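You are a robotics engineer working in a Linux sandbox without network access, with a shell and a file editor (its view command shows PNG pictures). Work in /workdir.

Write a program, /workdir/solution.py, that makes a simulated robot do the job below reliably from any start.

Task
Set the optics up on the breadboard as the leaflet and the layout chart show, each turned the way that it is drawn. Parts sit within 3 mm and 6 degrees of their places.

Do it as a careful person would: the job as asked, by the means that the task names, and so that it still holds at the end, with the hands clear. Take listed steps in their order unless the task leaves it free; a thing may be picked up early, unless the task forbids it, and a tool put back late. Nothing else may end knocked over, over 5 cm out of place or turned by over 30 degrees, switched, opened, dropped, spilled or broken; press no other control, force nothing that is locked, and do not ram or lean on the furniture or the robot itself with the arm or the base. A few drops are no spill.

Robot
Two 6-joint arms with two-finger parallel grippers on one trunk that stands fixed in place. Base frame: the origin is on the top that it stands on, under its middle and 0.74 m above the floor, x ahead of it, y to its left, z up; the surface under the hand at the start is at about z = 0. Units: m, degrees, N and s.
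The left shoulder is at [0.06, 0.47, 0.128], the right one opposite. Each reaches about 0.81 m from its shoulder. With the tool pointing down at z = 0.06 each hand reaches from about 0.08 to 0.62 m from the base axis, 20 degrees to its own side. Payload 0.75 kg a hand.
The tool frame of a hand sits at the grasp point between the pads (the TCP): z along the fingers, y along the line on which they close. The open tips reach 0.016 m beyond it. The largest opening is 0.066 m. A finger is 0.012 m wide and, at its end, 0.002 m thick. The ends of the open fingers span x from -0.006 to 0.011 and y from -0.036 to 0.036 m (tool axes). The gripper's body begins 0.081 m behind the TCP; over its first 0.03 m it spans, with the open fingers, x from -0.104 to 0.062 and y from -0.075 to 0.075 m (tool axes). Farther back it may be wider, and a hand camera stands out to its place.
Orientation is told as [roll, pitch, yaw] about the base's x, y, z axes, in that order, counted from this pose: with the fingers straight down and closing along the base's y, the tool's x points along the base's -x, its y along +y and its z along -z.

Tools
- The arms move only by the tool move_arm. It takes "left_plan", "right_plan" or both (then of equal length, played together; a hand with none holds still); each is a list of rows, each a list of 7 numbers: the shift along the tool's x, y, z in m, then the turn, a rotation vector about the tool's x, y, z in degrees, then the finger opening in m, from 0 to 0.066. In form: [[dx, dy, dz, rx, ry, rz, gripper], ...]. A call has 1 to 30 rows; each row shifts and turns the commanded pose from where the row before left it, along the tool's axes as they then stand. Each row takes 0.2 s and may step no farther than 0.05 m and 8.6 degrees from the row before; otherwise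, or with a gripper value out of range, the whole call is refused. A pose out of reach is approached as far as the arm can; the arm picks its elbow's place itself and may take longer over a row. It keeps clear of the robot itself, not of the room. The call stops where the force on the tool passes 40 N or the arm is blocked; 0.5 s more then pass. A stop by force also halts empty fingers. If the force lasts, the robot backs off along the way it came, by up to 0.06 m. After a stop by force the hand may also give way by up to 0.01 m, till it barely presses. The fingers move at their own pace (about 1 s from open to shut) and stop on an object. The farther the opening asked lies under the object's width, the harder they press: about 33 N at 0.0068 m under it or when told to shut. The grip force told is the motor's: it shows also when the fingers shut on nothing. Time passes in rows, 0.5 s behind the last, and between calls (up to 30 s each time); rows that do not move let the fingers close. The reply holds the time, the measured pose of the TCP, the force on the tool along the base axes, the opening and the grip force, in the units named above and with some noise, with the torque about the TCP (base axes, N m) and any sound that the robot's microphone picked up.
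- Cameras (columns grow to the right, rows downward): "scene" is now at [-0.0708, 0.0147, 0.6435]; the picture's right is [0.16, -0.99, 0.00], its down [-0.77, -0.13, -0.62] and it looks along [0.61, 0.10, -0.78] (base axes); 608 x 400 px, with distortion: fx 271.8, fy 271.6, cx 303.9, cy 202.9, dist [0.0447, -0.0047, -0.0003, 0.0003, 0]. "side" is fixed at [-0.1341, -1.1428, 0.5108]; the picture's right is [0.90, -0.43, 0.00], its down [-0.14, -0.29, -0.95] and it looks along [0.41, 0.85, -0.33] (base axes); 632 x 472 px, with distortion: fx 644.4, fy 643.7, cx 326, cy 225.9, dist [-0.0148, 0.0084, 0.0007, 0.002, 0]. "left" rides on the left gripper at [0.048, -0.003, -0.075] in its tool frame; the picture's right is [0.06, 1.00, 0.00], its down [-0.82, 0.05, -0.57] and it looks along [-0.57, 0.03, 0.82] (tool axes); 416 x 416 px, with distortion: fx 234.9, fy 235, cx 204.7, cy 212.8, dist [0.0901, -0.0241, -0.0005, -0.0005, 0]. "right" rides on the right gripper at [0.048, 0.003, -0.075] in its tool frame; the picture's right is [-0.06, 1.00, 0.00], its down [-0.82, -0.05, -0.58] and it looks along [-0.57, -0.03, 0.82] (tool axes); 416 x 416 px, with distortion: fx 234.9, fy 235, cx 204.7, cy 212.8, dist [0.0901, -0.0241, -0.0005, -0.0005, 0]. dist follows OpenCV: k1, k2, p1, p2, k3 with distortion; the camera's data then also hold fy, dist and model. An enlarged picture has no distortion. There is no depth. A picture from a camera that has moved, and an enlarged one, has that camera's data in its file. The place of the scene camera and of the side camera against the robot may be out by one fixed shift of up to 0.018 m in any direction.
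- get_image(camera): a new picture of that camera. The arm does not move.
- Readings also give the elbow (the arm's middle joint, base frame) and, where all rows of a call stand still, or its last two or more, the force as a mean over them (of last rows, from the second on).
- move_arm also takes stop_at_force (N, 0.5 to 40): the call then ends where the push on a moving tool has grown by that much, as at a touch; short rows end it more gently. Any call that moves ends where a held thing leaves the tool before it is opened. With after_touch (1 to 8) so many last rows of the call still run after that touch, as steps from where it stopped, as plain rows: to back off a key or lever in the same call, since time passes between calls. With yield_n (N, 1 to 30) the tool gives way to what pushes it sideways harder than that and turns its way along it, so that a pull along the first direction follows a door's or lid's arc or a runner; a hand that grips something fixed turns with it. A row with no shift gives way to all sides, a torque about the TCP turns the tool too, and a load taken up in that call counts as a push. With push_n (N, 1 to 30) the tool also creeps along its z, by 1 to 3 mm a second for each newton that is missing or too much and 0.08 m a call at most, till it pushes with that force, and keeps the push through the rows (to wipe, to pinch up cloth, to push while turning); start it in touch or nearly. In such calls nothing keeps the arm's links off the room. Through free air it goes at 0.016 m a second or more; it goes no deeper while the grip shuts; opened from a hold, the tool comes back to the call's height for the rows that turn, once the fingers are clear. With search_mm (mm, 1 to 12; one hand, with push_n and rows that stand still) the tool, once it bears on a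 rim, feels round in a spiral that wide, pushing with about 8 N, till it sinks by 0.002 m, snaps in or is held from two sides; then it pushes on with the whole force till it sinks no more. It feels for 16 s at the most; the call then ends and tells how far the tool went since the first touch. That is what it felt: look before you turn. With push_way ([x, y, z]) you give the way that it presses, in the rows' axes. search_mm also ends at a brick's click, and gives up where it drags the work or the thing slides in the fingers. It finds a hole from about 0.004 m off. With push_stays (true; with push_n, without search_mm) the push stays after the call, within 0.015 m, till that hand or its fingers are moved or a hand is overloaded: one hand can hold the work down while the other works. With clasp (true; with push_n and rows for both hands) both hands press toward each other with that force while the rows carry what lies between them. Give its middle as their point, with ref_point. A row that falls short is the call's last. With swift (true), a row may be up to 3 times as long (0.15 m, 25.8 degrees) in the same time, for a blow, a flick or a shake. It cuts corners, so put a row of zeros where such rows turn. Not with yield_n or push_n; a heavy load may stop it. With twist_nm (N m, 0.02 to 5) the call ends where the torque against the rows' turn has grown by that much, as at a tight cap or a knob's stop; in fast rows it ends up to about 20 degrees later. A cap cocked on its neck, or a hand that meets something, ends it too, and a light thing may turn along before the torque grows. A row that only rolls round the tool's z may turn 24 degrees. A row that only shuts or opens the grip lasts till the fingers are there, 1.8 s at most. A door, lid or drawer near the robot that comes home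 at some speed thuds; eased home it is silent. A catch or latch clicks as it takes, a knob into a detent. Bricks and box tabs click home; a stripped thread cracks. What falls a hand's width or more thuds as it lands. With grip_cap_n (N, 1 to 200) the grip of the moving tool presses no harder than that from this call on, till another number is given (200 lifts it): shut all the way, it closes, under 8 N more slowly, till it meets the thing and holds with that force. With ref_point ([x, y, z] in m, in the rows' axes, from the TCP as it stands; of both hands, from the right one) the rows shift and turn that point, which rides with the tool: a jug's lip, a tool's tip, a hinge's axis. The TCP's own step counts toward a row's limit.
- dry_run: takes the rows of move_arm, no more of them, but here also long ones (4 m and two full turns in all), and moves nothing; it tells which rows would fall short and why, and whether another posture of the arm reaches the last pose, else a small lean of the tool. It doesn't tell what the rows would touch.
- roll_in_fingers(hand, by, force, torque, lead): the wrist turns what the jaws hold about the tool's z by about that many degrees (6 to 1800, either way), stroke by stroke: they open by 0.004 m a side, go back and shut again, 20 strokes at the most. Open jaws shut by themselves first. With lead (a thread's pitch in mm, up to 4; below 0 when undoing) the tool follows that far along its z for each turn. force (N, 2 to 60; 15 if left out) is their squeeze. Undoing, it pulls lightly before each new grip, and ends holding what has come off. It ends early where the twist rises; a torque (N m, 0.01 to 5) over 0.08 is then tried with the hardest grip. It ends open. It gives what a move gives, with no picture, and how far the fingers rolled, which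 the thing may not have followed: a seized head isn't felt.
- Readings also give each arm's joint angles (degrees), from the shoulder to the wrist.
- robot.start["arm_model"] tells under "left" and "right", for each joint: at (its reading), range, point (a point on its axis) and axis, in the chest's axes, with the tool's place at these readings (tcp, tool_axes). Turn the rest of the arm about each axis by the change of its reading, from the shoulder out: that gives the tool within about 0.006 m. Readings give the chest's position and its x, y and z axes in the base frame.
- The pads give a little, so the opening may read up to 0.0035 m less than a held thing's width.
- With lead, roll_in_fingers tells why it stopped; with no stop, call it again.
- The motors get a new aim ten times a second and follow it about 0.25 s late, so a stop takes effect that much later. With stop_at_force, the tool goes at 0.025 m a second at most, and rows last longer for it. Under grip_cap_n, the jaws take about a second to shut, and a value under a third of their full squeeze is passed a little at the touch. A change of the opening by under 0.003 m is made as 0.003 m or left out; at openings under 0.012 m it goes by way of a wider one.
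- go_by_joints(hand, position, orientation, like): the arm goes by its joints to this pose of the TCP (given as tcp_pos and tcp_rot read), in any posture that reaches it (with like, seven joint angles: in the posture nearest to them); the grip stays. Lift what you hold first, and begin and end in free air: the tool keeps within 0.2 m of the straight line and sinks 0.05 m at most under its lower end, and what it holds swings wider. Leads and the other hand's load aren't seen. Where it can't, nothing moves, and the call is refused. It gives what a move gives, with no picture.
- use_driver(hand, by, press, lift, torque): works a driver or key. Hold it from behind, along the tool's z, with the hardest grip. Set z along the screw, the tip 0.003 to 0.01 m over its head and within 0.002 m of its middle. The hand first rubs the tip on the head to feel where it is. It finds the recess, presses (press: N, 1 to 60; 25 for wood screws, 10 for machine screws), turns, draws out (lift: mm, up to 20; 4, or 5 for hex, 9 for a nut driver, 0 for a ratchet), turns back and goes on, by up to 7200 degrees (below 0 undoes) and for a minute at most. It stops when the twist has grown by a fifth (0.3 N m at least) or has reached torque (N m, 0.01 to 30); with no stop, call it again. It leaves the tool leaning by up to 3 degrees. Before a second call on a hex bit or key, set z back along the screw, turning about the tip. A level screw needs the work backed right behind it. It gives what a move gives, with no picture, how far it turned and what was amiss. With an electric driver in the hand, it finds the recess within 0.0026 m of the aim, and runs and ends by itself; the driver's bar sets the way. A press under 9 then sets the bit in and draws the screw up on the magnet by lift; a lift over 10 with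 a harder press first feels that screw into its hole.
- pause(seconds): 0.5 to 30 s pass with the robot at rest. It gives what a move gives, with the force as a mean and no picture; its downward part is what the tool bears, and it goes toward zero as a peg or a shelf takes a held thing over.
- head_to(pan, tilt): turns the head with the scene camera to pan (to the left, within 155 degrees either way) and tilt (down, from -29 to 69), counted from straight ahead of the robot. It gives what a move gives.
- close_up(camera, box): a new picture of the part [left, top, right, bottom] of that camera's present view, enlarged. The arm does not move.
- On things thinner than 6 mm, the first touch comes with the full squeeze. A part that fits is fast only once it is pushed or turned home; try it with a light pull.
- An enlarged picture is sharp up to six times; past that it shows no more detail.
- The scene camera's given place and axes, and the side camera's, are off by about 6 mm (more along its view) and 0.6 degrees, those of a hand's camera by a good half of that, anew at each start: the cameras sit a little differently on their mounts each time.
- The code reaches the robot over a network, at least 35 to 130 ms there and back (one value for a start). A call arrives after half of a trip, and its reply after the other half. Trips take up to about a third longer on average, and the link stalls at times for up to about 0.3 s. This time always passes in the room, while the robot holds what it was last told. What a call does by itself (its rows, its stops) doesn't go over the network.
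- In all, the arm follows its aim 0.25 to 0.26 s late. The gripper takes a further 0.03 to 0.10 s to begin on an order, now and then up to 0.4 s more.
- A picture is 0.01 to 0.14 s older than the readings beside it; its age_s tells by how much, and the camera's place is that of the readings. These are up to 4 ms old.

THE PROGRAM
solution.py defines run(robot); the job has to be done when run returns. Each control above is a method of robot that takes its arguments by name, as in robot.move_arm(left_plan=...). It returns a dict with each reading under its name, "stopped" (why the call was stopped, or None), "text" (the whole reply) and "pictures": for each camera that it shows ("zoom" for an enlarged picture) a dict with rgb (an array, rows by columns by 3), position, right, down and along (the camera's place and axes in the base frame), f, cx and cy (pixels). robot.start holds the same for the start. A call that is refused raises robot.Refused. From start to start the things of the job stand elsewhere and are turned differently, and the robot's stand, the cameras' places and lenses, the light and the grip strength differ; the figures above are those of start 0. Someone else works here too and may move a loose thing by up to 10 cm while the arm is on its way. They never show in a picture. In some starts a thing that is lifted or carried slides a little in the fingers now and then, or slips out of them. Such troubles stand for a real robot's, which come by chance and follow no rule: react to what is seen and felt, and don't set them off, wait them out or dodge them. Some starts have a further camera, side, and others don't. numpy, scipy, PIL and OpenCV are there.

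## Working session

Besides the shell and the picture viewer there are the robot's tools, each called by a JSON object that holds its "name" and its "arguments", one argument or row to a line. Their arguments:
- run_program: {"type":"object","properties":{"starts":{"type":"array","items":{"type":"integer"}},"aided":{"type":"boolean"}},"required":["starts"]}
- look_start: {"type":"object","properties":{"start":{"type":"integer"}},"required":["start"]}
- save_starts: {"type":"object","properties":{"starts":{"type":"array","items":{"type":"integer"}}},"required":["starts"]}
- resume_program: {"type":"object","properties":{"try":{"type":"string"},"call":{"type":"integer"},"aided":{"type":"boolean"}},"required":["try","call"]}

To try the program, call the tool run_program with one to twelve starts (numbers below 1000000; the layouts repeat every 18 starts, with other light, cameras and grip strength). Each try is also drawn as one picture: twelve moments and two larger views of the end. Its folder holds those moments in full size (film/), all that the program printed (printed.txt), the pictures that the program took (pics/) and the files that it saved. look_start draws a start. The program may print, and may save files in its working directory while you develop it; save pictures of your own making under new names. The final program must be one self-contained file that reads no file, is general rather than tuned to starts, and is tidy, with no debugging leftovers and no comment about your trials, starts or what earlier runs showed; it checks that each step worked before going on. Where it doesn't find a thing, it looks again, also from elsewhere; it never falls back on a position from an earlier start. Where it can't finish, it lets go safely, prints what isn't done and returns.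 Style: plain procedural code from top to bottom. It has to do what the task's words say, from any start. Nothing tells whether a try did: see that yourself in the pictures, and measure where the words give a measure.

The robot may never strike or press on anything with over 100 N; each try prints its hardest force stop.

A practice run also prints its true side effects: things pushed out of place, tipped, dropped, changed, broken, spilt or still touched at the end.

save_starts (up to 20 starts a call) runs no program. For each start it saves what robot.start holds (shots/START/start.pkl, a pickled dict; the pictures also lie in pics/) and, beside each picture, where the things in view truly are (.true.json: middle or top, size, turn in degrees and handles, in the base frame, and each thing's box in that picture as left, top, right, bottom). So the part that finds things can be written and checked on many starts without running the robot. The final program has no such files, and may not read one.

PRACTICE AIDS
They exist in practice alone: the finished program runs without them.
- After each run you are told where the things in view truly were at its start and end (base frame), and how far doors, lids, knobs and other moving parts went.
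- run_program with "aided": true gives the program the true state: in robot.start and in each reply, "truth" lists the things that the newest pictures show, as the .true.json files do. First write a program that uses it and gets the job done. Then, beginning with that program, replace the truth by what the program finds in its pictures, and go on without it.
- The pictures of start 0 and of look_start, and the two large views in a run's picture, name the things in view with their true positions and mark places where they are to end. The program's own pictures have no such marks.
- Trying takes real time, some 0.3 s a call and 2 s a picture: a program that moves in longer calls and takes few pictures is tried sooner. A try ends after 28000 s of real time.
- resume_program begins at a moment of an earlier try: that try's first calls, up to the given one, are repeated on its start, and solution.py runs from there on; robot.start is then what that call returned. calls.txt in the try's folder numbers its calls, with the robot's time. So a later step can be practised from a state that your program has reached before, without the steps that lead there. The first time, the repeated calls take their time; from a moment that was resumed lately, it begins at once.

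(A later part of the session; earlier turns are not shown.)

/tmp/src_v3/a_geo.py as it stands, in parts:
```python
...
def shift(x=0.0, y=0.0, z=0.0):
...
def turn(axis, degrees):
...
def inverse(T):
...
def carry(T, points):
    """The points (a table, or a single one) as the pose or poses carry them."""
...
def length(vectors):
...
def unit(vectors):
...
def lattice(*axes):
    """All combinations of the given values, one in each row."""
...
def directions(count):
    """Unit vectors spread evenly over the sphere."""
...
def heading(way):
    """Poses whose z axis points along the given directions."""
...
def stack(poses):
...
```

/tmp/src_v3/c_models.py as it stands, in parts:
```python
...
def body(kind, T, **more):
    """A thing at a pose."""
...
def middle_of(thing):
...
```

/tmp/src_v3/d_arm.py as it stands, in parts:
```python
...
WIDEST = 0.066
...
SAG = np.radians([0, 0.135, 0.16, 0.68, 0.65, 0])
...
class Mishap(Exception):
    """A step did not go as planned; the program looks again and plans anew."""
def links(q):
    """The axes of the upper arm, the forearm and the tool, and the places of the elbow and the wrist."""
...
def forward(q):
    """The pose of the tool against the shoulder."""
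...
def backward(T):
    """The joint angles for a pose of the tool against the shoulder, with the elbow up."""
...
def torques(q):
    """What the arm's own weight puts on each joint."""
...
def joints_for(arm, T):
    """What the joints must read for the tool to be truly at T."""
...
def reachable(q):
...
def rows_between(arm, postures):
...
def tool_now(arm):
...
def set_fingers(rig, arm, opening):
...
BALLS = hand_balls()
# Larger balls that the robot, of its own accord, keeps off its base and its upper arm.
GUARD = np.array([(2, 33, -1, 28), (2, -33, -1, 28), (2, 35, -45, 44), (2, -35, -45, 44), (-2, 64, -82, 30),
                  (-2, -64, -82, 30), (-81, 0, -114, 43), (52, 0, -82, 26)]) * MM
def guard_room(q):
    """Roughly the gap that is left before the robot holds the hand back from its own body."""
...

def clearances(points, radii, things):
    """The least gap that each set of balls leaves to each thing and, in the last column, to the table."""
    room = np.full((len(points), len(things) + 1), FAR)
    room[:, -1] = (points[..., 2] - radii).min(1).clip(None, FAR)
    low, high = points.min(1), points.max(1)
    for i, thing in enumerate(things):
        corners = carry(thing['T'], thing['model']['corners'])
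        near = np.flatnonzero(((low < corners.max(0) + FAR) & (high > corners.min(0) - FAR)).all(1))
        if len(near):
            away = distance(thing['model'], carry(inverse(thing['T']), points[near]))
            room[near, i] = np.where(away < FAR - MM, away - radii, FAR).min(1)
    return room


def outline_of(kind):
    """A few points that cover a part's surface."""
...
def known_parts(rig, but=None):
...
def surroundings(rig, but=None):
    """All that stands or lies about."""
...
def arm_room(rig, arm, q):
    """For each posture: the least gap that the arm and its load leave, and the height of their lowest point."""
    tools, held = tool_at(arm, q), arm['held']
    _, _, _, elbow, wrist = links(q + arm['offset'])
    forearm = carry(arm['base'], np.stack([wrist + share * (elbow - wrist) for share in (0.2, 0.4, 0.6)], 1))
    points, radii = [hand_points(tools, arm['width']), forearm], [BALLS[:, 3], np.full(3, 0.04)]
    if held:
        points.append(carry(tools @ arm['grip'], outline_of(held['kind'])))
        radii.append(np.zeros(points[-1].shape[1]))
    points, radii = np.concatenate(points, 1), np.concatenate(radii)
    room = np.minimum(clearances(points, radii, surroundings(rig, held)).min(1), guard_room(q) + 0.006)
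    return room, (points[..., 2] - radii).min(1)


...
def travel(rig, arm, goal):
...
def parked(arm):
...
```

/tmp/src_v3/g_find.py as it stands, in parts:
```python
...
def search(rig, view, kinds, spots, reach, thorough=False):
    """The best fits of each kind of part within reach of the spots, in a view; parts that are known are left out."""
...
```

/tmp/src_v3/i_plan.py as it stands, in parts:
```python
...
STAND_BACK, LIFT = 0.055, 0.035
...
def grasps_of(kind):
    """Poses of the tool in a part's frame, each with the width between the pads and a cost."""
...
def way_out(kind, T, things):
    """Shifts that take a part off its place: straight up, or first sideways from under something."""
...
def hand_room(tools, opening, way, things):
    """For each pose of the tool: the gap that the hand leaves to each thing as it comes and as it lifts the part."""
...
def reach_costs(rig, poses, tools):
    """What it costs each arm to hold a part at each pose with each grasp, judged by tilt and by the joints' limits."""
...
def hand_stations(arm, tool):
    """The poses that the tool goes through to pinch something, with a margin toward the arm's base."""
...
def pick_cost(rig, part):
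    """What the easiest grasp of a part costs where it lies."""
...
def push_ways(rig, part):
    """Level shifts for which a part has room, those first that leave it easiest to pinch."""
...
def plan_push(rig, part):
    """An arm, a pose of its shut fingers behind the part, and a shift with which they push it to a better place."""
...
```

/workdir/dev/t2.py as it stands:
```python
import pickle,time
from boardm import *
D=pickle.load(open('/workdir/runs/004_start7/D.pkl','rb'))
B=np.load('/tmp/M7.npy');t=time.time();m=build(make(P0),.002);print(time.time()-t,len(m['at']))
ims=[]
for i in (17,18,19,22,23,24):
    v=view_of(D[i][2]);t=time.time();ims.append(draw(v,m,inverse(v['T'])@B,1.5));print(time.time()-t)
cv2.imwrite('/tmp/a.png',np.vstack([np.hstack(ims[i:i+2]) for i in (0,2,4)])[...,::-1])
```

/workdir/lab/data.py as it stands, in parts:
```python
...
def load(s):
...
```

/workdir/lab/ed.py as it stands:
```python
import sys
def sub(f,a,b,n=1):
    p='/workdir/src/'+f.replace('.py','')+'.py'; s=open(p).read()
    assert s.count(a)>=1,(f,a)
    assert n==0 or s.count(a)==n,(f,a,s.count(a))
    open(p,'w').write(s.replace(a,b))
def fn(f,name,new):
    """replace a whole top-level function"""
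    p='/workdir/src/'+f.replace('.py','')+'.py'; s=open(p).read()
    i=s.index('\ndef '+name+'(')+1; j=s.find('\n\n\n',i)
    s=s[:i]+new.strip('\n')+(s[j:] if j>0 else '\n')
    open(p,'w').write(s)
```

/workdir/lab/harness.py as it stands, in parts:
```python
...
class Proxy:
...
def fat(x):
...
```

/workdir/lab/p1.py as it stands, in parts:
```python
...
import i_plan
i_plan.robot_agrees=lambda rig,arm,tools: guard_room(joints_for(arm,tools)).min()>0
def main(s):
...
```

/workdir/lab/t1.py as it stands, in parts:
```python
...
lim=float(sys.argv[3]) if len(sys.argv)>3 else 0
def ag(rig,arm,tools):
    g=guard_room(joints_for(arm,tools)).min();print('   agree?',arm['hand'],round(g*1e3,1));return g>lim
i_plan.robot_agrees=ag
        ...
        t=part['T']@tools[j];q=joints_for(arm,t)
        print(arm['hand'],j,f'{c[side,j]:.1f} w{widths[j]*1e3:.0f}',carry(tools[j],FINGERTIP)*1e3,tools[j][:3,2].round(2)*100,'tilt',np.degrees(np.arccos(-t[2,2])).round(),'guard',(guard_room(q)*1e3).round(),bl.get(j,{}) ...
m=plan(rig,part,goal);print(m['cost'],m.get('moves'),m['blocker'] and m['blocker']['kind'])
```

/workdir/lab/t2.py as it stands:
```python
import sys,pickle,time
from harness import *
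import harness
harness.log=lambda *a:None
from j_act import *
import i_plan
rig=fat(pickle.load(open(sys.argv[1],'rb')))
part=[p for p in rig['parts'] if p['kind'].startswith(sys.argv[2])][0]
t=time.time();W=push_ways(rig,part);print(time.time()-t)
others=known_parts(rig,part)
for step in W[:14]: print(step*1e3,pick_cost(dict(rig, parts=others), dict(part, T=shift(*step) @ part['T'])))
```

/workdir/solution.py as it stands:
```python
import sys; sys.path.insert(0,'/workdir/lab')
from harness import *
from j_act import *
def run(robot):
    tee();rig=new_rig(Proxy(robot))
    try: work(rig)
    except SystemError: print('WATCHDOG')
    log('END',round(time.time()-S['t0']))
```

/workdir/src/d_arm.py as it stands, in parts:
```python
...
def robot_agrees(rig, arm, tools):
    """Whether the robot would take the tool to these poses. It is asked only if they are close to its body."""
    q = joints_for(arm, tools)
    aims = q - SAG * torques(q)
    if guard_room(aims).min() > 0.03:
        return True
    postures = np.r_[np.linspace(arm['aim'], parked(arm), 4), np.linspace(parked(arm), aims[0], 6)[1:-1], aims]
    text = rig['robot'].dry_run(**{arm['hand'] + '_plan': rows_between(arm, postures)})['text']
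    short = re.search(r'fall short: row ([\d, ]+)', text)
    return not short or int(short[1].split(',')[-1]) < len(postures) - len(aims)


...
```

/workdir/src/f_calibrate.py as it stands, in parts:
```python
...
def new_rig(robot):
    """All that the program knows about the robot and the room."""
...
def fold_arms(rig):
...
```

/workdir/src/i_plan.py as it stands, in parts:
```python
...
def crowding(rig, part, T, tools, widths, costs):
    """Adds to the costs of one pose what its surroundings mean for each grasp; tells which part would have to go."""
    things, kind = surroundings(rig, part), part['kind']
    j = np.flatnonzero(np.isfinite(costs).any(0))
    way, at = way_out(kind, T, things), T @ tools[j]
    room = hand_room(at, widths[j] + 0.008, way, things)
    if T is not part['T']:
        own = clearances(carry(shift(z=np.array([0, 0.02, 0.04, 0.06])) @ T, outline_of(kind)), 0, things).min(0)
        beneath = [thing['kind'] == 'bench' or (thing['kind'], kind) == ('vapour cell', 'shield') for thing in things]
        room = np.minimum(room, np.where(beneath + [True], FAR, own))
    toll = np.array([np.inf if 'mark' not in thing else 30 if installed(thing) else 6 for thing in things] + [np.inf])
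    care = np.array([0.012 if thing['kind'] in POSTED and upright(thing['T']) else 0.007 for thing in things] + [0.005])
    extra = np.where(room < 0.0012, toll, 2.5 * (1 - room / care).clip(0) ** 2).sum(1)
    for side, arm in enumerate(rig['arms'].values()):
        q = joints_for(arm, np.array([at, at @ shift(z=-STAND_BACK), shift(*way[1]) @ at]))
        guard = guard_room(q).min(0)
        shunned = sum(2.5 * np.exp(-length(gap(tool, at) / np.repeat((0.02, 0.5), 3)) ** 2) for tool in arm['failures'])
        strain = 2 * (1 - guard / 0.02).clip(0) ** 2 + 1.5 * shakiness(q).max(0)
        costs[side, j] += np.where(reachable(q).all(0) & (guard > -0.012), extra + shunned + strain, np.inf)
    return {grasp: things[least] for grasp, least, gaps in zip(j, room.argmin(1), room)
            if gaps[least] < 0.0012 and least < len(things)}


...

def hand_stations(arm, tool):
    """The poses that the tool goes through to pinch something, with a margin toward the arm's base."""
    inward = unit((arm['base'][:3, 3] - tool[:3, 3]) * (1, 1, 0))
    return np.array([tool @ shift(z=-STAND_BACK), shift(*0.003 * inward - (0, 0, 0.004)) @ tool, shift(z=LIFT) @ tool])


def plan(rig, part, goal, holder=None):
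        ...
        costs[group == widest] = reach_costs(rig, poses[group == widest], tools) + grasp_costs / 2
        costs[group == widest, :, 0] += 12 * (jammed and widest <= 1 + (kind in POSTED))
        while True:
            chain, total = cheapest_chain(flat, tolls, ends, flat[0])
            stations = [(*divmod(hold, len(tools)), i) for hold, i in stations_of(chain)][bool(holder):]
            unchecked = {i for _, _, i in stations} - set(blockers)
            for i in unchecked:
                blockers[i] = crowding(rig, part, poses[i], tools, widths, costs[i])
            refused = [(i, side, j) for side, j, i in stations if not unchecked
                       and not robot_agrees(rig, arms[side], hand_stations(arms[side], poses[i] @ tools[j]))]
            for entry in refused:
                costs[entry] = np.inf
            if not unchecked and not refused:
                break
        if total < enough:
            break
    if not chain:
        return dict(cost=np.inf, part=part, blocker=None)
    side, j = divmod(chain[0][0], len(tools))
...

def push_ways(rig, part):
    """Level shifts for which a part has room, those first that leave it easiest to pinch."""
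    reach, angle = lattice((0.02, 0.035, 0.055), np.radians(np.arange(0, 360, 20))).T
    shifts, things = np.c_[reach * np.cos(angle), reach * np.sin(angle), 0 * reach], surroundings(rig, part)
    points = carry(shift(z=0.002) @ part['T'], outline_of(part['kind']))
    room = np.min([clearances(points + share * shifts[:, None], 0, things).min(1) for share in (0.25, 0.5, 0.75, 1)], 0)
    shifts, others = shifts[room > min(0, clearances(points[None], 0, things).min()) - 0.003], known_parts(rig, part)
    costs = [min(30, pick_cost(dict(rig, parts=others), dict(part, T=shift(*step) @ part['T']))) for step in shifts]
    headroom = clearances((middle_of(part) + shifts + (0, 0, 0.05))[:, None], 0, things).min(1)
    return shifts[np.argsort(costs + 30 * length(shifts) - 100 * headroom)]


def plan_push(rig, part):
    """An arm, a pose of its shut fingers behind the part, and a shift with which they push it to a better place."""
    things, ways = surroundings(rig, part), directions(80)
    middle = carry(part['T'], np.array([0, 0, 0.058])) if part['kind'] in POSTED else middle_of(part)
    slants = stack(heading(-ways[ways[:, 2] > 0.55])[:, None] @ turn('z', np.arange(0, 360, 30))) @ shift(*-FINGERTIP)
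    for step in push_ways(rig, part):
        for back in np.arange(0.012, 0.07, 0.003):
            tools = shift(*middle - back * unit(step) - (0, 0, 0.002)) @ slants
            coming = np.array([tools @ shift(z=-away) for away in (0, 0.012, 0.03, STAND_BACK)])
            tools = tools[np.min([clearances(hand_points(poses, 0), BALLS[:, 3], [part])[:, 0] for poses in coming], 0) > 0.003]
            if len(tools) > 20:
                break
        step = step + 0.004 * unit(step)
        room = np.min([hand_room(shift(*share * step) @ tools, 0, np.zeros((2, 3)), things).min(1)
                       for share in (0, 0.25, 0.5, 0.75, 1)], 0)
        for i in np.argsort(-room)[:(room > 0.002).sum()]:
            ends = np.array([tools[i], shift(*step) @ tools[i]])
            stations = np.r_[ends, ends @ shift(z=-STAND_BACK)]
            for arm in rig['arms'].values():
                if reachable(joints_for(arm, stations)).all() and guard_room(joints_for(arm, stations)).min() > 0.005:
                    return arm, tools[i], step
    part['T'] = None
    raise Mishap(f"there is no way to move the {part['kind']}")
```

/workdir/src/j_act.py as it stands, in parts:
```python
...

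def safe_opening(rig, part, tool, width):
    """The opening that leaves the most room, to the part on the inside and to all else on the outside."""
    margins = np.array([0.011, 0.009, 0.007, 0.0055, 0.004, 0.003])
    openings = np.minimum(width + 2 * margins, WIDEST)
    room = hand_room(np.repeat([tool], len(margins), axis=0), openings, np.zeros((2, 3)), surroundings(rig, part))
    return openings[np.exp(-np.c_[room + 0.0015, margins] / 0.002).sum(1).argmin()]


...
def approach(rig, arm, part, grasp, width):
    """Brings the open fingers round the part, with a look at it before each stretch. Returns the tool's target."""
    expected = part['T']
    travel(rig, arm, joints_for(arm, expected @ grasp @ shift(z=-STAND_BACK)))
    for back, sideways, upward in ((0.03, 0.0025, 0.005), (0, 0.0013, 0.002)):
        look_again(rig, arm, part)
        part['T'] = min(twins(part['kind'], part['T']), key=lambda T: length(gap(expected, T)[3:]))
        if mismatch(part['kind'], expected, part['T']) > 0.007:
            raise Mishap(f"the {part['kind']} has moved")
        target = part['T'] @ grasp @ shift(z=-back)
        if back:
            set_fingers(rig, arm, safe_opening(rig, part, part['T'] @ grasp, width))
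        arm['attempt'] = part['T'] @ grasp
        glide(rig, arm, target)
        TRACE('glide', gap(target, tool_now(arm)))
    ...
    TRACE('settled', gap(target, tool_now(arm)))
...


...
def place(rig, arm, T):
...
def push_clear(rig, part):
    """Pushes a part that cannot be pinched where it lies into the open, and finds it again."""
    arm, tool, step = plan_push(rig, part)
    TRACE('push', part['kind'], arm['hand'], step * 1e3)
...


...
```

View /tmp/m.png

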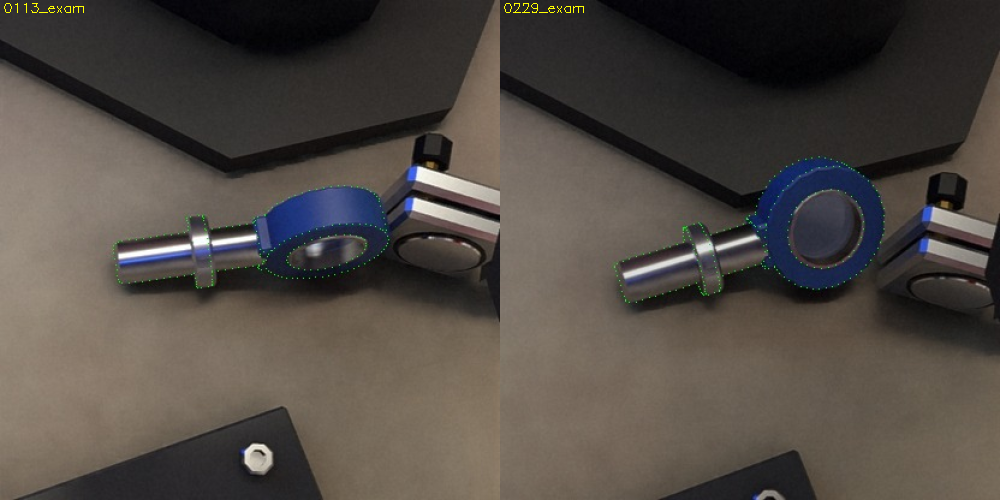

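```bash
cd /workdir; cat runs/025*/solution.py; python -c "
import pickle;d=pickle.load(open('runs/025_start0/probe.pkl','rb'));print(len(d));print(d[:3])" 2>&1 | cut -c1-600; ls runs | tail -12
```

```text
import sys; sys.path.insert(0,'/workdir/lab')
from harness import *
from j_act import *
def run(robot):
    rig=new_rig(Proxy(robot));fold_arms(rig);R=np.random.default_rng(1);out=[]
    while len(out)<260:
        arm=rig['arms'][R.choice(['left','right'])]
        az=R.uniform(0,360);tilt=R.uniform(0,62);roll=R.uniform(0,360)
        T=turn('z',az)@turn('y',tilt)@turn('z',roll)@DOWN
        a=np.radians(R.uniform(-30,110))*HANDS[arm['hand']];z=R.uniform(.02,.25)
        w=-T[:3,2]*.13
        r=np.linspace(.27,.06,22)
        tools=shift(r*np.cos(a)-w[0],r*np.sin(a)-w[1],z)@T
        q=joints_for(arm,tools)
        if not reachable(q).all() or guard_room(q).min()<.03: continue
        post=np.r_[np.linspace(arm['aim'],q[0],9)[:-1],q]
        text=robot.dry_run(**{arm['hand']+'_plan':rows_between(arm,post)})['text']
        out.append((arm['hand'],post,text))
    pickle.dump(out,open('probe.pkl','wb'));print(out[0][2][:900])
Traceback (most recent call last):
  File "<string>", line 2, in <module>
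    import pickle;d=pickle.load(open('runs/025_start0/probe.pkl','rb'));print(len(d));print(d[:3])
                                ~~~~^^^^^^^^^^^^^^^^^^^^^^^^^^^^^^^^^^
FileNotFoundError: [Errno 2] No such file or directory: 'runs/025_start0/probe.pkl'
022_start5
023_start10
023_start12
024_start1
024_start12
024_start2
024_start5
025_start5
026_start1
026_start12
026_start2
026_start6
```

```bash
cd /workdir; cat > solution.py <<'EOF'
import sys; sys.path.insert(0,'/workdir/lab')
from harness import *
from j_act import *
def run(robot):
    rig=new_rig(Proxy(robot));fold_arms(rig);arm=rig['arms']['left']
    for opening in (0.066,0.025,0):
        set_fingers(rig,arm,opening);res=[]
        for roll,tilt,z in ((90,0,.03),(-90,0,.03),(0,0,.03),(180,0,.03),(90,30,.03),(0,30,.03),(90,55,.03),(0,55,.03),(0,55,.02)):
            T=turn('y',tilt)@turn('z',roll)@DOWN
            r=np.linspace(.215,.09,26)
            tools=shift(r,0,z-.128)@T
            q=backward(tools)
            post=np.r_[np.linspace(arm['aim'],q[0],5)[:-1],q]
            text=robot.dry_run(left_plan=rows_between(arm,post))['text']
            m=re.search(r'fall short: row ([\d, ]+)', text);g=guard_room(q)
            res.append((roll,tilt,round(r[max(0,int(m[1].split(',')[0])-4)]*1e3) if m else None,round(r[(g>0).sum()-1]*1e3),text[text.find('('):][:60] if m and 'body' not in text else ''))
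        print(opening,res)
EOF
```

```text
(no output)
```

{"name": "run_program", "arguments": {
  "starts": [2]
}}

```text
start 2: the program ran to its end; ended at 15 s after 34 calls; force stops 0; side effects: none; picture: runs/027_start2/film.png
truly, at the start (base frame, m): fibre collimator middle [0.187, -0.205, 0.039], turned 5.0 degrees; half-wave plate middle [0.193, 0.422, 0.014], turned 78.0 degrees; brass iris middle [0.496, -0.246, 0.045], turned -36.0 degrees; silver mirror middle [0.215, 0.5, 0.019], turned -32.0 degrees; silver mirror middle [0.362, -0.206, 0.022], turned 44.0 degrees; silver mirror middle [0.37, 0.275, 0.017], turned -94.0 degrees; quarter-wave plate middle [0.436, -0.127, 0.053], turned 123.0 degrees; focusing lens middle [0.172, 0.203, 0.041], turned 54.0 degrees; red photodiode middle [0.307, 0.458, 0.047], turned 46.0 degrees; beam dump middle [0.108, 0.082, 0.013], turned 172.0 degrees; optical isolator middle [0.359, -0.375, 0.013], turned -30.0 degrees; splitter cube middle [0.283, 0.596, 0.015], turned -66.0 degrees; vapour cell middle [0.425, -0.486, 0.014], turned 103.0 degrees; magnetic shield middle [0.087, 0.238, 0.017], turned 179.0 degrees; filter block middle [0.191, -0.365, 0.018], turned -139.0 degrees; layout chart middle [0.639, -0.27, 0.133], turned -88.0 degrees
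truly, at the end (base frame, m): fibre collimator middle [0.187, -0.205, 0.039], turned 5.0 degrees; half-wave plate middle [0.193, 0.422, 0.014], turned 78.0 degrees; brass iris middle [0.496, -0.246, 0.045], turned -36.0 degrees; silver mirror middle [0.215, 0.5, 0.019], turned -32.0 degrees; silver mirror middle [0.362, -0.206, 0.022], turned 44.0 degrees; silver mirror middle [0.37, 0.275, 0.017], turned -94.0 degrees; quarter-wave plate middle [0.436, -0.127, 0.053], turned 123.0 degrees; focusing lens middle [0.172, 0.203, 0.041], turned 54.0 degrees; red photodiode middle [0.307, 0.458, 0.047], turned 46.0 degrees; beam dump middle [0.108, 0.082, 0.013], turned 172.0 degrees; optical isolator middle [0.359, -0.375, 0.013], turned -30.0 degrees; splitter cube middle [0.283, 0.596, 0.015], turned -66.0 degrees; vapour cell middle [0.425, -0.486, 0.014], turned 103.0 degrees; magnetic shield middle [0.087, 0.238, 0.017], turned 179.0 degrees; filter block middle [0.191, -0.365, 0.018], turned -139.0 degrees; leaflet middle [0.609, 0.377, 0.133], turned -79.0 degrees
0.066 [(90, 0, 165, 180, ''), (-90, 0, 165, 180, ''), (0, 0, 135, 145, ''), (180, 0, 215, 160, '(row 4: joint 6 at its end (1 is at the shoulder); short by '), (90, 30, 140, 160, ''), (0, 30, 115, 125, ''), (90, 55, 135, 150, ''), (0, 55, 120, 125, ''), (0, 55, 110, 125, '')]
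0.025 [(90, 0, 145, 180, ''), (-90, 0, 145, 180, ''), (0, 0, 135, 145, ''), (180, 0, 215, 160, '(row 4: joint 6 at its end (1 is at the shoulder); short by '), (90, 30, 120, 160, ''), (0, 30, 115, 125, ''), (90, 55, 125, 150, ''), (0, 55, 120, 125, ''), (0, 55, 110, 125, '')]
0 [(90, 0, 135, 180, ''), (-90, 0, 135, 180, ''), (0, 0, 135, 145, ''), (180, 0, 215, 160, '(row 4: joint 6 at its end (1 is at the shoulder); short by '), (90, 30, 110, 160, ''), (0, 30, 115, 125, ''), (90, 55, 110, 150, ''), (0, 55, 115, 125, ''), (0, 55, 110, 125, '')]
```

```bash
cd /workdir; cat > solution.py <<'EOF'
import sys; sys.path.insert(0,'/workdir/lab')
from harness import *
from j_act import *
def run(robot):
    rig=new_rig(Proxy(robot));fold_arms(rig);arm=rig['arms']['left']
    for actual,opening in ((0.066,0.066),(0.066,0.02),(0.02,0.02),(0.02,0.066)):
        set_fingers(rig,arm,actual);res=[];arm['opening']=opening
        for roll,tilt,z in ((90,0,.03),(90,30,.03),(90,0,.09),(90,0,.13)):
            T=turn('y',tilt)@turn('z',roll)@DOWN
            r=np.linspace(.18,.08,26)
            tools=shift(r,0,z-.128)@T
            q=backward(tools)
            post=np.r_[np.linspace(arm['aim'],q[0],5)[:-1],q]
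            text=robot.dry_run(left_plan=rows_between(arm,post))['text']
            m=re.search(r'fall short: row ([\d, ]+)', text);g=guard_room(q)
            res.append((roll,tilt,round(r[max(0,int(m[1].split(',')[0])-4)]*1e3) if m else None,round(r[(g>0).sum()-1]*1e3),text[text.find('('):][:60] if m and 'body' not in text else ''))
        print(actual,opening,res)
EOF
```

```text
(no output)
```

{"name": "run_program", "arguments": {
  "starts": [2]
}}

```text
start 2: the program ran to its end; ended at 14 s after 24 calls; force stops 0; side effects: none; picture: runs/028_start2/film.png
truly, at the start (base frame, m): fibre collimator middle [0.187, -0.205, 0.039], turned 5.0 degrees; half-wave plate middle [0.193, 0.422, 0.014], turned 78.0 degrees; brass iris middle [0.496, -0.246, 0.045], turned -36.0 degrees; silver mirror middle [0.215, 0.5, 0.019], turned -32.0 degrees; silver mirror middle [0.362, -0.206, 0.022], turned 44.0 degrees; silver mirror middle [0.37, 0.275, 0.017], turned -94.0 degrees; quarter-wave plate middle [0.436, -0.127, 0.053], turned 123.0 degrees; focusing lens middle [0.172, 0.203, 0.041], turned 54.0 degrees; red photodiode middle [0.307, 0.458, 0.047], turned 46.0 degrees; beam dump middle [0.108, 0.082, 0.013], turned 172.0 degrees; optical isolator middle [0.359, -0.375, 0.013], turned -30.0 degrees; splitter cube middle [0.283, 0.596, 0.015], turned -66.0 degrees; vapour cell middle [0.425, -0.486, 0.014], turned 103.0 degrees; magnetic shield middle [0.087, 0.238, 0.017], turned 179.0 degrees; filter block middle [0.191, -0.365, 0.018], turned -139.0 degrees; layout chart middle [0.639, -0.27, 0.133], turned -88.0 degrees
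truly, at the end (base frame, m): fibre collimator middle [0.187, -0.205, 0.039], turned 5.0 degrees; half-wave plate middle [0.193, 0.422, 0.014], turned 78.0 degrees; brass iris middle [0.496, -0.246, 0.045], turned -36.0 degrees; silver mirror middle [0.215, 0.5, 0.019], turned -32.0 degrees; silver mirror middle [0.362, -0.206, 0.022], turned 44.0 degrees; silver mirror middle [0.37, 0.275, 0.017], turned -94.0 degrees; quarter-wave plate middle [0.436, -0.127, 0.053], turned 123.0 degrees; focusing lens middle [0.172, 0.203, 0.041], turned 54.0 degrees; red photodiode middle [0.307, 0.458, 0.047], turned 46.0 degrees; beam dump middle [0.108, 0.082, 0.013], turned 172.0 degrees; optical isolator middle [0.359, -0.375, 0.013], turned -30.0 degrees; splitter cube middle [0.283, 0.596, 0.015], turned -66.0 degrees; vapour cell middle [0.425, -0.486, 0.014], turned 103.0 degrees; magnetic shield middle [0.087, 0.238, 0.017], turned 179.0 degrees; filter block middle [0.191, -0.365, 0.018], turned -139.0 degrees; leaflet middle [0.609, 0.377, 0.133], turned -79.0 degrees
0.066 0.066 [(90, 0, 164, 180, ''), (90, 30, 140, 156, ''), (90, 0, 144, 156, ''), (90, 0, 88, 96, '')]
0.066 0.02 [(90, 0, 164, 180, ''), (90, 30, 140, 156, ''), (90, 0, 144, 156, ''), (90, 0, 88, 96, '')]
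0.02 0.02 [(90, 0, 144, 180, ''), (90, 30, 120, 156, ''), (90, 0, 120, 156, ''), (90, 0, None, 96, '')]
0.02 0.066 [(90, 0, 144, 180, ''), (90, 30, 120, 156, ''), (90, 0, 120, 156, ''), (90, 0, None, 96, '')]
```

```bash
cd /workdir; cat > /tmp/e.py <<'EOF'
from ed import *
s=open('/workdir/src/d_arm.py').read()
i=s.index("GUARD = np.array(");j=s.index("def clearances")
new='''GUARD = np.array([(2, 0, -1, 28, 0.5), (2, 0, -1, 28, -0.5), (2, 2, -45, 44, 0.5), (2, -2, -45, 44, -0.5),
                  (-2, 64, -82, 30, 0), (-2, -64, -82, 30, 0), (-81, 0, -114, 43, 0),
                  (52, 0, -82, 26, 0)]) * (MM, MM, MM, MM, 1)


def hand_points(tools, opening, balls=BALLS):
    """The middles of the gripper's balls, for each pose of the tool."""
    across = np.multiply.outer(opening, balls[:, 4])
    return carry(tools, balls[:, :3]) + across[..., None] * tools[..., None, :3, 1]


def guard_room(q, opening):
    """Roughly the gap that is left before the robot holds the hand back from its own body."""
    balls, up = hand_points(forward(q), opening, GUARD), links(q)[0][..., None, :, 2]
    from_base = np.hypot((length(balls[..., :2]) - 0.099).clip(0), (balls[..., 2] + 0.054).clip(0))
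    from_arm = length(balls - up * (balls * up).sum(-1, keepdims=True).clip(0)) - 0.033
    return (np.minimum(from_base, from_arm) - GUARD[:, 3]).min(-1)


def robot_agrees(rig, arm, tools, opening):
    """Whether the robot would take the tool to these poses. It is asked only if they are close to its body."""
    q = joints_for(arm, tools)
    aims = q - SAG * torques(q)
    if guard_room(aims, opening).min() > 0.015:
        return True
    postures = np.r_[np.linspace(arm['aim'], parked(arm), 4), np.linspace(parked(arm), aims[0], 6)[1:-1], aims]
    if not arm['held']:
        set_fingers(rig, arm, opening)
    text = rig['robot'].dry_run(**{arm['hand'] + '_plan': rows_between(arm, postures)})['text']
    if not arm['held']:
        set_fingers(rig, arm, WIDEST)
    short = re.search(r'fall short: row ([\\d, ]+)', text)
    return not short or int(short[1].split(',')[-1]) < len(postures) - len(aims)


'''
open('/workdir/src/d_arm.py','w').write(s[:i]+new+s[j:])
sub('d_arm',"guard_room(q) + 0.006)","guard_room(q, arm['width']) + 0.006)")
sub('i_plan',"guard = guard_room(q).min(0)","guard = guard_room(q, widths[j] + 0.008).min(0)")
sub('i_plan',"""            refused = [(i, side, j) for side, j, i in stations if not unchecked
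                       and not robot_agrees(rig, arms[side], hand_stations(arms[side], poses[i] @ tools[j]))]
""","""            refused = [(i, side, j) for side, j, i in stations
                       if not unchecked and not may_pinch(rig, arms[side], poses[i] @ tools[j], widths[j])]
""")
fn('i_plan','hand_stations','''def may_pinch(rig, arm, tool, width):
    """Whether the robot would go through the poses of a pinch, with a margin toward the arm's base."""
    inward = unit((arm['base'][:3, 3] - tool[:3, 3]) * (1, 1, 0))
    tools = [tool @ shift(z=-STAND_BACK), shift(*0.003 * inward - (0, 0, 0.004)) @ tool, shift(z=LIFT) @ tool]
    return robot_agrees(rig, arm, np.array(tools), width + 0.008)
''')
fn('j_act','safe_opening','''def safe_opening(rig, arm, part, tool, width):
    """The opening that leaves the most room, to the part on the inside and to all else on the outside."""
    margins = np.array([0.011, 0.009, 0.007, 0.0055, 0.004, 0.003])
    openings = np.minimum(width + 2 * margins, WIDEST)
    room = hand_room(np.repeat([tool], len(margins), axis=0), openings, np.zeros((2, 3)), surroundings(rig, part))
    gaps = np.c_[room + 0.0015, margins, guard_room(joints_for(arm, tool), openings).clip(-0.004) + 0.004]
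    gaps[:, -1] += np.maximum(0, 0.004 - gaps[-2, -1]) - (margins > 0.0045) * (gaps[:, -1] <= 0) * 0.004
    return openings[np.exp(-gaps / 0.002).sum(1).argmin()]
''')
EOF
cd lab; PYTHONPATH=. python /tmp/e.py; grep -n "guard_room\|safe_opening\|robot_agrees" ../src/*.py
```

```text
../src/d_arm.py:218:def guard_room(q, opening):
../src/d_arm.py:226:def robot_agrees(rig, arm, tools, opening):
../src/d_arm.py:230:    if guard_room(aims, opening).min() > 0.015:
../src/d_arm.py:281:    room = np.minimum(clearances(points, radii, surroundings(rig, held)).min(1), guard_room(q, arm['width']) + 0.006)
../src/i_plan.py:149:        guard = guard_room(q, widths[j] + 0.008).min(0)
../src/i_plan.py:179:    return robot_agrees(rig, arm, np.array(tools), width + 0.008)
../src/i_plan.py:290:                if reachable(joints_for(arm, stations)).all() and guard_room(joints_for(arm, stations)).min() > 0.005:
../src/j_act.py:78:def safe_opening(rig, arm, part, tool, width):
../src/j_act.py:83:    gaps = np.c_[room + 0.0015, margins, guard_room(joints_for(arm, tool), openings).clip(-0.004) + 0.004]
../src/j_act.py:93:    set_fingers(rig, arm, safe_opening(rig, part, here, width))
../src/j_act.py:114:            set_fingers(rig, arm, safe_opening(rig, part, part['T'] @ grasp, width))
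```

```bash
cd /workdir; cat > /tmp/e.py <<'EOF'
from ed import *
fn('j_act','safe_opening','''def guarded(arm, tool, opening, width):
    """The opening or, where the robot would hold the hand back from its body, one nearer to the part's width."""
    return min(opening, max(width + 0.008, opening + 2 * guard_room(joints_for(arm, tool), opening)))


def safe_opening(rig, arm, part, tool, width):
    """The opening that leaves the most room, to the part on the inside and to all else on the outside."""
    margins = np.array([0.011, 0.009, 0.007, 0.0055, 0.004, 0.003])
    openings = np.minimum(width + 2 * margins, WIDEST)
    room = hand_room(np.repeat([tool], len(margins), axis=0), openings, np.zeros((2, 3)), surroundings(rig, part))
    return guarded(arm, tool, openings[np.exp(-np.c_[room + 0.0015, margins] / 0.002).sum(1).argmin()], width)
''')
sub('j_act',"safe_opening(rig, part, here, width)","safe_opening(rig, arm, part, here, width)")
sub('j_act',"safe_opening(rig, part, part['T'] @ grasp, width)","safe_opening(rig, arm, part, part['T'] @ grasp, width)")
sub('j_act',"""        set_fingers(rig, arm, WIDEST)


def approach""","""        set_fingers(rig, arm, guarded(arm, tool_now(arm), WIDEST, arm['width']))


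def approach""")
sub('j_act',"""    expected = part['T']
    travel(rig, arm, joints_for(arm, expected @ grasp @ shift(z=-STAND_BACK)))
""","""    expected, hover = part['T'], part['T'] @ grasp @ shift(z=-STAND_BACK)
    if guarded(arm, hover, WIDEST, width) != arm['opening']:
        set_fingers(rig, arm, guarded(arm, hover, WIDEST, width))
    travel(rig, arm, joints_for(arm, hover))
""")
fn('i_plan','push_ways','''def push_ways(rig, part):
    """Level shifts for which a part has room and that leave it easier to pinch or more in the open, the best first."""
    reach, angle = lattice((0.02, 0.035, 0.055), np.radians(np.arange(0, 360, 20))).T
    shifts, things = np.c_[reach * np.cos(angle), reach * np.sin(angle), 0 * reach], surroundings(rig, part)
    points = carry(shift(z=0.002) @ part['T'], outline_of(part['kind']))
    room = np.min([clearances(points + share * shifts[:, None], 0, things).min(1) for share in (0.25, 0.5, 0.75, 1)], 0)
    shifts = np.r_[[[0, 0, 0]], shifts[room > min(0, clearances(points[None], 0, things).min()) - 0.003]]
    rest = dict(rig, parts=known_parts(rig, part))
    costs = [min(30, pick_cost(rest, dict(part, T=shift(*step) @ part['T']))) for step in shifts]
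    headroom = clearances((middle_of(part) + shifts + (0, 0, 0.05))[:, None], 0, things)[:, :-1].min(1)
    costs = costs + 30 * length(shifts) - 100 * headroom
    return shifts[np.argsort(costs)[:(costs < costs[0]).sum()]]


def tools_behind(part, way):
    """Poses of the shut fingers, at all slants, just behind a part that is to be pushed this way."""
    ways, backs = directions(80), np.arange(0.006, 0.056, 0.002)
    slants = stack(heading(-ways[ways[:, 2] > 0.55])[:, None] @ turn('z', np.arange(0, 360, 30))) @ shift(*-FINGERTIP)
    targets = np.outer((0.036, 0.058), (0, 0, 1)) if part['kind'] in POSTED else part['model']['centre'][None]
    found = []
    for target in carry(part['T'], targets) - (0, 0, 0.002):
        left = slants
        for back in backs:
            tools = shift(*target - back * way) @ left
            coming = np.array([tools @ shift(z=-away) for away in (0, 0.012, 0.03, STAND_BACK)])
            clear = clearances(hand_points(stack(coming), 0), BALLS[:, 3], [part])[:, 0].reshape(4, -1).min(0) > 0.003
            found.append(tools[clear])
            left = left[~clear]
            if len(left) < len(slants) / 2:
                break
    return np.concatenate(found)
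''')
fn('i_plan','plan_push','''def plan_push(rig, part):
    """An arm, a pose of its shut fingers behind the part, and a shift with which they push it to a better place."""
    for step in push_ways(rig, part):
        tools, step = tools_behind(part, unit(step)), step + 0.004 * unit(step)
        room = np.min([hand_room(shift(*share * step) @ tools, 0, np.zeros((2, 3)), surroundings(rig, part)).min(1)
                       for share in (0, 0.25, 0.5, 0.75, 1)], 0)
        for i in np.argsort(-room)[:(room > 0.002).sum()]:
            ends = np.array([tools[i], shift(*step) @ tools[i]])
            for arm in rig['arms'].values():
                q = joints_for(arm, np.r_[ends, ends @ shift(z=-STAND_BACK)])
                if reachable(q).all() and guard_room(q, 0).min() > 0:
                    return arm, tools[i], step
    part['T'] = None
    raise Mishap(f"there is no way to move the {part['kind']}")
''')
EOF
cd lab; PYTHONPATH=. python /tmp/e.py; export OMP_NUM_THREADS=1 OPENBLAS_NUM_THREADS=1
sed -i 's/def ag(rig,arm,tools):/def ag(rig,arm,tools,o):/; s/guard_room(joints_for(arm,tools))/guard_room(joints_for(arm,tools),o)/; s/guard_room(q)\*1e3/guard_room(q,widths[j]+.008)*1e3/' t1.py
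sed -i 's/lambda rig,arm,tools: guard_room(joints_for(arm,tools)).min()>0/lambda rig,arm,tools,o: guard_room(joints_for(arm,tools),o).min()>-0.006/' p1.py
python t1.py ../runs/026_start2/snap205.pkl half -0.006
cat >> t2.py <<'EOF'
t=time.time();a,tool,step=plan_push(rig,part);print(time.time()-t,a['hand'],step*1e3,carry(inverse(part['T'])@tool,FINGERTIP)*1e3,tool[:3,2].round(2)*100)
EOF
for n in 205 229 294; do python t2.py ../runs/026_start2/snap$n.pkl half | tail -4; done
```

```text
[[ 976.   64.  209. -176.]
 [-218.  191.  957.  334.]
 [  22. -979.  200.    4.]
 [   0.    0.    0. 1000.]]
finite [177   0]
finite [5 0]
left 1370 5.7 w12 [-0.   2.9 11.8] [-0. 97. 26.] tilt 27.0 guard -3.0 None
left 1372 7.1 w12 [-0.   2.9 11.8] [-0. 97. 26.] tilt 27.0 guard -8.0 None
left 670 12.2 w37 [ 3.   2.1 59.9] [  0.  71. -71.] tilt 33.0 guard -7.0 mirror
left 282 12.3 w37 [ 0.   2.1 59.9] [  0.  71. -71.] tilt 33.0 guard -8.0 mirror
left 1057 13.1 w37 [-3.   2.1 59.9] [  0.  71. -71.] tilt 33.0 guard -9.0 mirror
   agree? left -11.6
   agree? left 338.4
   agree? left -11.5
   agree? left 340.7
   agree? left -12.0
   agree? left 336.2
   agree? left -6.5
   agree? left 172.0
   agree? left 99.3
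   agree? left 338.4
   agree? left -12.4
   agree? left 167.8
   agree? left 99.3
   agree? left 338.4
inf None None
[ -6.1 -34.5   0. ] 2.763967538456917
[55.  0.  0.] 1.7049079443755186
[18.8 -6.8  0. ] 2.9775883009531787
18.230244874954224 left [-29.5 -51.1   0. ] [13.7 11.  78.5] [-11.  72. -69.]
[ 27.5 -47.6   0. ] 1.6771573596135292
[ 42.1 -35.4   0. ] 1.5038023110453673
[  6.1 -34.5   0. ] 2.4557517448670634
[ 51.7 -18.8   0. ] 1.5173047633608427
[ -6.1 -34.5   0. ] 3.5754068849623293
[ 10.  -17.3   0. ] 3.1645754595176077
[ 15.3 -12.9   0. ] 2.832173473350959
[  3.5 -19.7   0. ] 3.8477248622140143Traceback (most recent call last):
  File "/workdir/lab/t2.py", line 12, in <module>
    t=time.time();a,tool,step=plan_push(rig,part);print(time.time()-t,a['hand'],step*1e3,carry(inverse(part['T'])@tool,FINGERTIP)*1e3,tool[:3,2].round(2)*100)
                              ~~~~~~~~~^^^^^^^^^^
  File "/workdir/src/i_plan.py", line 305, in plan_push
    raise Mishap(f"there is no way to move the {part['kind']}")
d_arm.Mishap: there is no way to move the half-wave plate
Traceback (most recent call last):
  File "/workdir/lab/t2.py", line 12, in <module>
    t=time.time();a,tool,step=plan_push(rig,part);print(time.time()-t,a['hand'],step*1e3,carry(inverse(part['T'])@tool,FINGERTIP)*1e3,tool[:3,2].round(2)*100)
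                              ~~~~~~~~~^^^^^^^^^^
  File "/workdir/src/i_plan.py", line 305, in plan_push
    raise Mishap(f"there is no way to move the {part['kind']}")
d_arm.Mishap: there is no way to move the half-wave plate
```

```bash
cd /workdir/lab; export OMP_NUM_THREADS=1 OPENBLAS_NUM_THREADS=1; cat > t3.py <<'EOF'
import sys,pickle,time
from harness import *
import harness
harness.log=lambda *a:None
from j_act import *
rig=fat(pickle.load(open(sys.argv[1],'rb')))
part=[p for p in rig['parts'] if p['kind'].startswith(sys.argv[2])][0]
tools,widths,gc=grasps_of(part['kind']);arm=rig['arms']['left'];T=part['T']
c=reach_costs(rig,T[None],tools)[0][0];things=surroundings(rig,part);way=way_out(part['kind'],T,things);print(way*1e3)
print([ (t['kind'],t['T'][:3,3]*1e3) for t in rig['fixtures']])
rows=[]
for j in np.flatnonzero(np.isfinite(c)):
    at=T@tools[j];room=hand_room(at[None],widths[j]+.008,way,things)[0];q=joints_for(arm,np.array([at,at@shift(z=-STAND_BACK),shift(*way[1])@at]))
    g=guard_room(q,widths[j]+.008)
    rows.append((g.min(),f"{j} w{widths[j]*1e3:.0f} {carry(tools[j],FINGERTIP)*1e3} dir {at[:3,2].round(2)*100} g {g*1e3} room {room.min()*1e3:.1f} {([t['kind'] for t in things]+['table'])[room.argmin()]} {reachable(q)*1}"))
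for g,r in sorted(rows)[::-1][:40]: print(r)
print(json.dumps(rig['arms']['left']['lens']['c'].tolist()))
EOF
python t3.py ../runs/026_start2/snap205.pkl half; python - <<'EOF'
import pickle
d=pickle.load(open('/workdir/shots/2/start.pkl','rb'))
print([ (j['range']) for j in d['arm_model']['left']['joints']] if 'joints' in d['arm_model']['left'] else d['arm_model']['left'])
EOF
```

```text
[[-8.  0. 12.]
 [-8.  0. 60.]]
[('bench', array([0., 0., 0.])), ('mast', array([-354.7,  -49.4,    0. ])), ('arm base', array([-295.8,  420.7,    0. ])), ('arm base', array([-293.6, -519.3,    0. ])), ('easel', array([ 187.8, -324.3,   -0. ])), ('easel', array([158.5, 313.6,   0.1]))]
1496 w12 [-2.6  1.5 11. ] dir [-81.  28. -51.] g [25.8 71.5 19. ] room -19.5 bench [1 1 1]
1492 w12 [-2.5  1.4 10.2] dir [-84.   3. -54.] g [25.1 65.9 18.3] room -22.7 bench [1 1 1]
1498 w12 [-2.6  1.5 11. ] dir [-81.  28. -51.] g [25.1 71.  18.2] room -23.0 bench [1 1 1]
682 w37 [ 0.9  1.5 60.5] dir [-76. -23. -61.] g [24.6 62.3 17.7] room -24.1 photodiode [1 1 1]
1494 w12 [-2.5  1.4 10.2] dir [-84.   3. -54.] g [23.9 65.  17. ] room -27.0 photodiode [1 1 1]
678 w37 [ 1.5  1.8 60.2] dir [-58. -36. -73.] g [22.8 49.9 16.4] room -20.4 photodiode [1 1 1]
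684 w37 [ 0.9  1.5 60.5] dir [-76. -23. -61.] g [22.9 60.7 16.3] room -20.6 photodiode [1 1 1]
1490 w12 [-2.3  1.3  9.5] dir [-81. -23. -54.] g [23.  57.6 16.3] room -18.2 photodiode [1 1 1]
1497 w12 [-6.1  3.5 11. ] dir [-81.  28. -51.] g [22.5 68.2 15.7] room -20.3 bench [1 1 1]
1493 w12 [-5.9  3.4  9.2] dir [-84.   3. -54.] g [22.2 62.9 15.5] room -20.5 bench [1 1 1]
1499 w12 [-6.1  3.5 11. ] dir [-81.  28. -51.] g [21.8 67.6 14.9] room -21.8 bench [1 1 1]
294 w37 [-2.1  1.5 60.5] dir [-76. -23. -61.] g [21.6 59.3 14.7] room -24.0 photodiode [1 1 1]
683 w37 [-1.9  3.5 58.5] dir [-76. -23. -61.] g [22.  59.4 14.7] room -26.8 photodiode [1 1 1]
680 w37 [ 1.5  1.8 60.2] dir [-58. -36. -73.] g [20.7 48.  14.6] room -24.4 photodiode [1 1 1]
1431 w12 [-1.5  2.6 11. ] dir [-43.  27. -86.] g [21.2 48.9 14.5] room -2.1 table [1 1 1]
514 w37 [ 1.5  1.  59.6] dir [-64. -60. -49.] g [19.9 51.4 14.3] room -13.3 mirror [1 1 1]
1495 w12 [-5.9  3.4  9.2] dir [-84.   3. -54.] g [21.  62.  14.2] room -25.9 photodiode [1 1 1]
679 w37 [-0.5  4.3 57.7] dir [-58. -36. -73.] g [21.  47.8 14.1] room -22.8 photodiode [1 1 1]
1435 w12 [-1.4  2.5 11.8] dir [-36.  51. -78.] g [20.7 53.8 14.1] room -4.8 bench [1 1 1]
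1491 w12 [-5.3  3.   7.5] dir [-81. -23. -54.] g [20.7 54.9 14.1] room -18.6 photodiode [1 1 1]
1433 w12 [-1.5  2.6 11. ] dir [-43.  27. -86.] g [20.5 48.2 13.8] room -2.1 table [1 1 1]
1437 w12 [-1.4  2.5 11.8] dir [-36.  51. -78.] g [20.3 53.3 13.7] room -2.8 table [1 1 1]
1427 w12 [-1.4  2.5 10.2] dir [-47.   2. -88.] g [18.1 42.4 13.6] room -1.4 table [1 1 1]
290 w37 [-1.5  1.8 60.2] dir [-58. -36. -73.] g [19.8 46.9 13.4] room -20.4 photodiode [1 1 1]
296 w37 [-2.1  1.5 60.5] dir [-76. -23. -61.] g [19.9 57.7 13.4] room -21.0 photodiode [1 1 1]
685 w37 [-1.9  3.5 58.5] dir [-76. -23. -61.] g [20.2 57.9 13.3] room -21.8 photodiode [1 1 1]
1439 w12 [-1.3  2.3 12.5] dir [-27.  72. -64.] g [19.  56.6 12.7] room -26.2 lens [1 1 1]
1441 w12 [-1.3  2.3 12.5] dir [-27.  72. -64.] g [19.  56.4 12.7] room -7.3 bench [1 1 1]
1429 w12 [-1.4  2.5 10.2] dir [-47.   2. -88.] g [17.3 41.7 12.5] room -1.4 table [1 1 1]
516 w37 [ 1.5  1.  59.6] dir [-64. -60. -49.] g [17.8 49.7 12.5] room -16.0 mirror [1 1 1]
1432 w12 [-3.5  6.1 11. ] dir [-43.  27. -86.] g [19.2 46.9 12.3] room -5.5 table [1 1 1]
681 w37 [-0.5  4.3 57.7] dir [-58. -36. -73.] g [18.9 45.9 12.3] room -23.3 photodiode [1 1 1]
674 w37 [ 2.2  2.  60. ] dir [-35. -47. -81.] g [12.  34.5 13.6] room -9.9 mirror [1 1 1]
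515 w37 [-0.5  2.3 56.4] dir [-64. -60. -49.] g [17.9 48.9 11.9] room -15.3 mirror [1 1 1]
1069 w37 [-5.1  1.5 60.5] dir [-76. -23. -61.] g [18.6 56.3 11.8] room -23.6 photodiode [1 1 1]
295 w37 [-4.9  3.5 58.5] dir [-76. -23. -61.] g [19.  56.4 11.7] room -26.4 photodiode [1 1 1]
1428 w12 [-3.4  5.9  9.2] dir [-47.   2. -88.] g [16.4 40.8 11.7] room -4.9 table [1 1 1]
1436 w12 [-3.4  5.9 12.8] dir [-36.  51. -78.] g [18.3 51.3 11.7] room -7.8 bench [1 1 1]
292 w37 [-1.5  1.8 60.2] dir [-58. -36. -73.] g [17.7 45.  11.6] room -21.8 photodiode [1 1 1]
1434 w12 [-3.5  6.1 11. ] dir [-43.  27. -86.] g [18.5 46.2 11.6] room -5.5 table [1 1 1]
[204.7, 212.8]
{'at': [53.82, 27.86, 0.0, 47.94, 0.07, 105.52, 53.43], 'range': [[-175.0, 175.0], [-104.0, 70.0], [0.0, 0.0], [2.0, 178.0], [-175.0, 175.0], [-105.0, 126.0], [-175.0, 175.0]], 'point': [[0.06, 0.47, -0.048], [0.06, 0.47, 0.0], [0.06, 0.47, 0.0], [0.1738, 0.3143, 0.2374], [0.2883, 0.1578, 0.2865], [0.3455, 0.0796, 0.311], [0.344, 0.0815, 0.2063]], 'axis': [[0.0, 0.0, -1.0], [0.8072, 0.5903, 0.0], [0.0, 0.0, 0.0], [0.8072, 0.5903, 0.0], [-0.5722, 0.7825, -0.2453], [0.8074, 0.59, -0.0011], [0.0145, -0.018, 0.9997]], 'slides': [False, False, False, False, False, False, False], 'tcp': [0.3427, 0.0832, 0.1113], 'tool_axes': [[-0.9999, 0.0062, 0.0138], [0.0065, 0.9998, 0.0179], [-0.0137, 0.018, -0.9997]]}
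```

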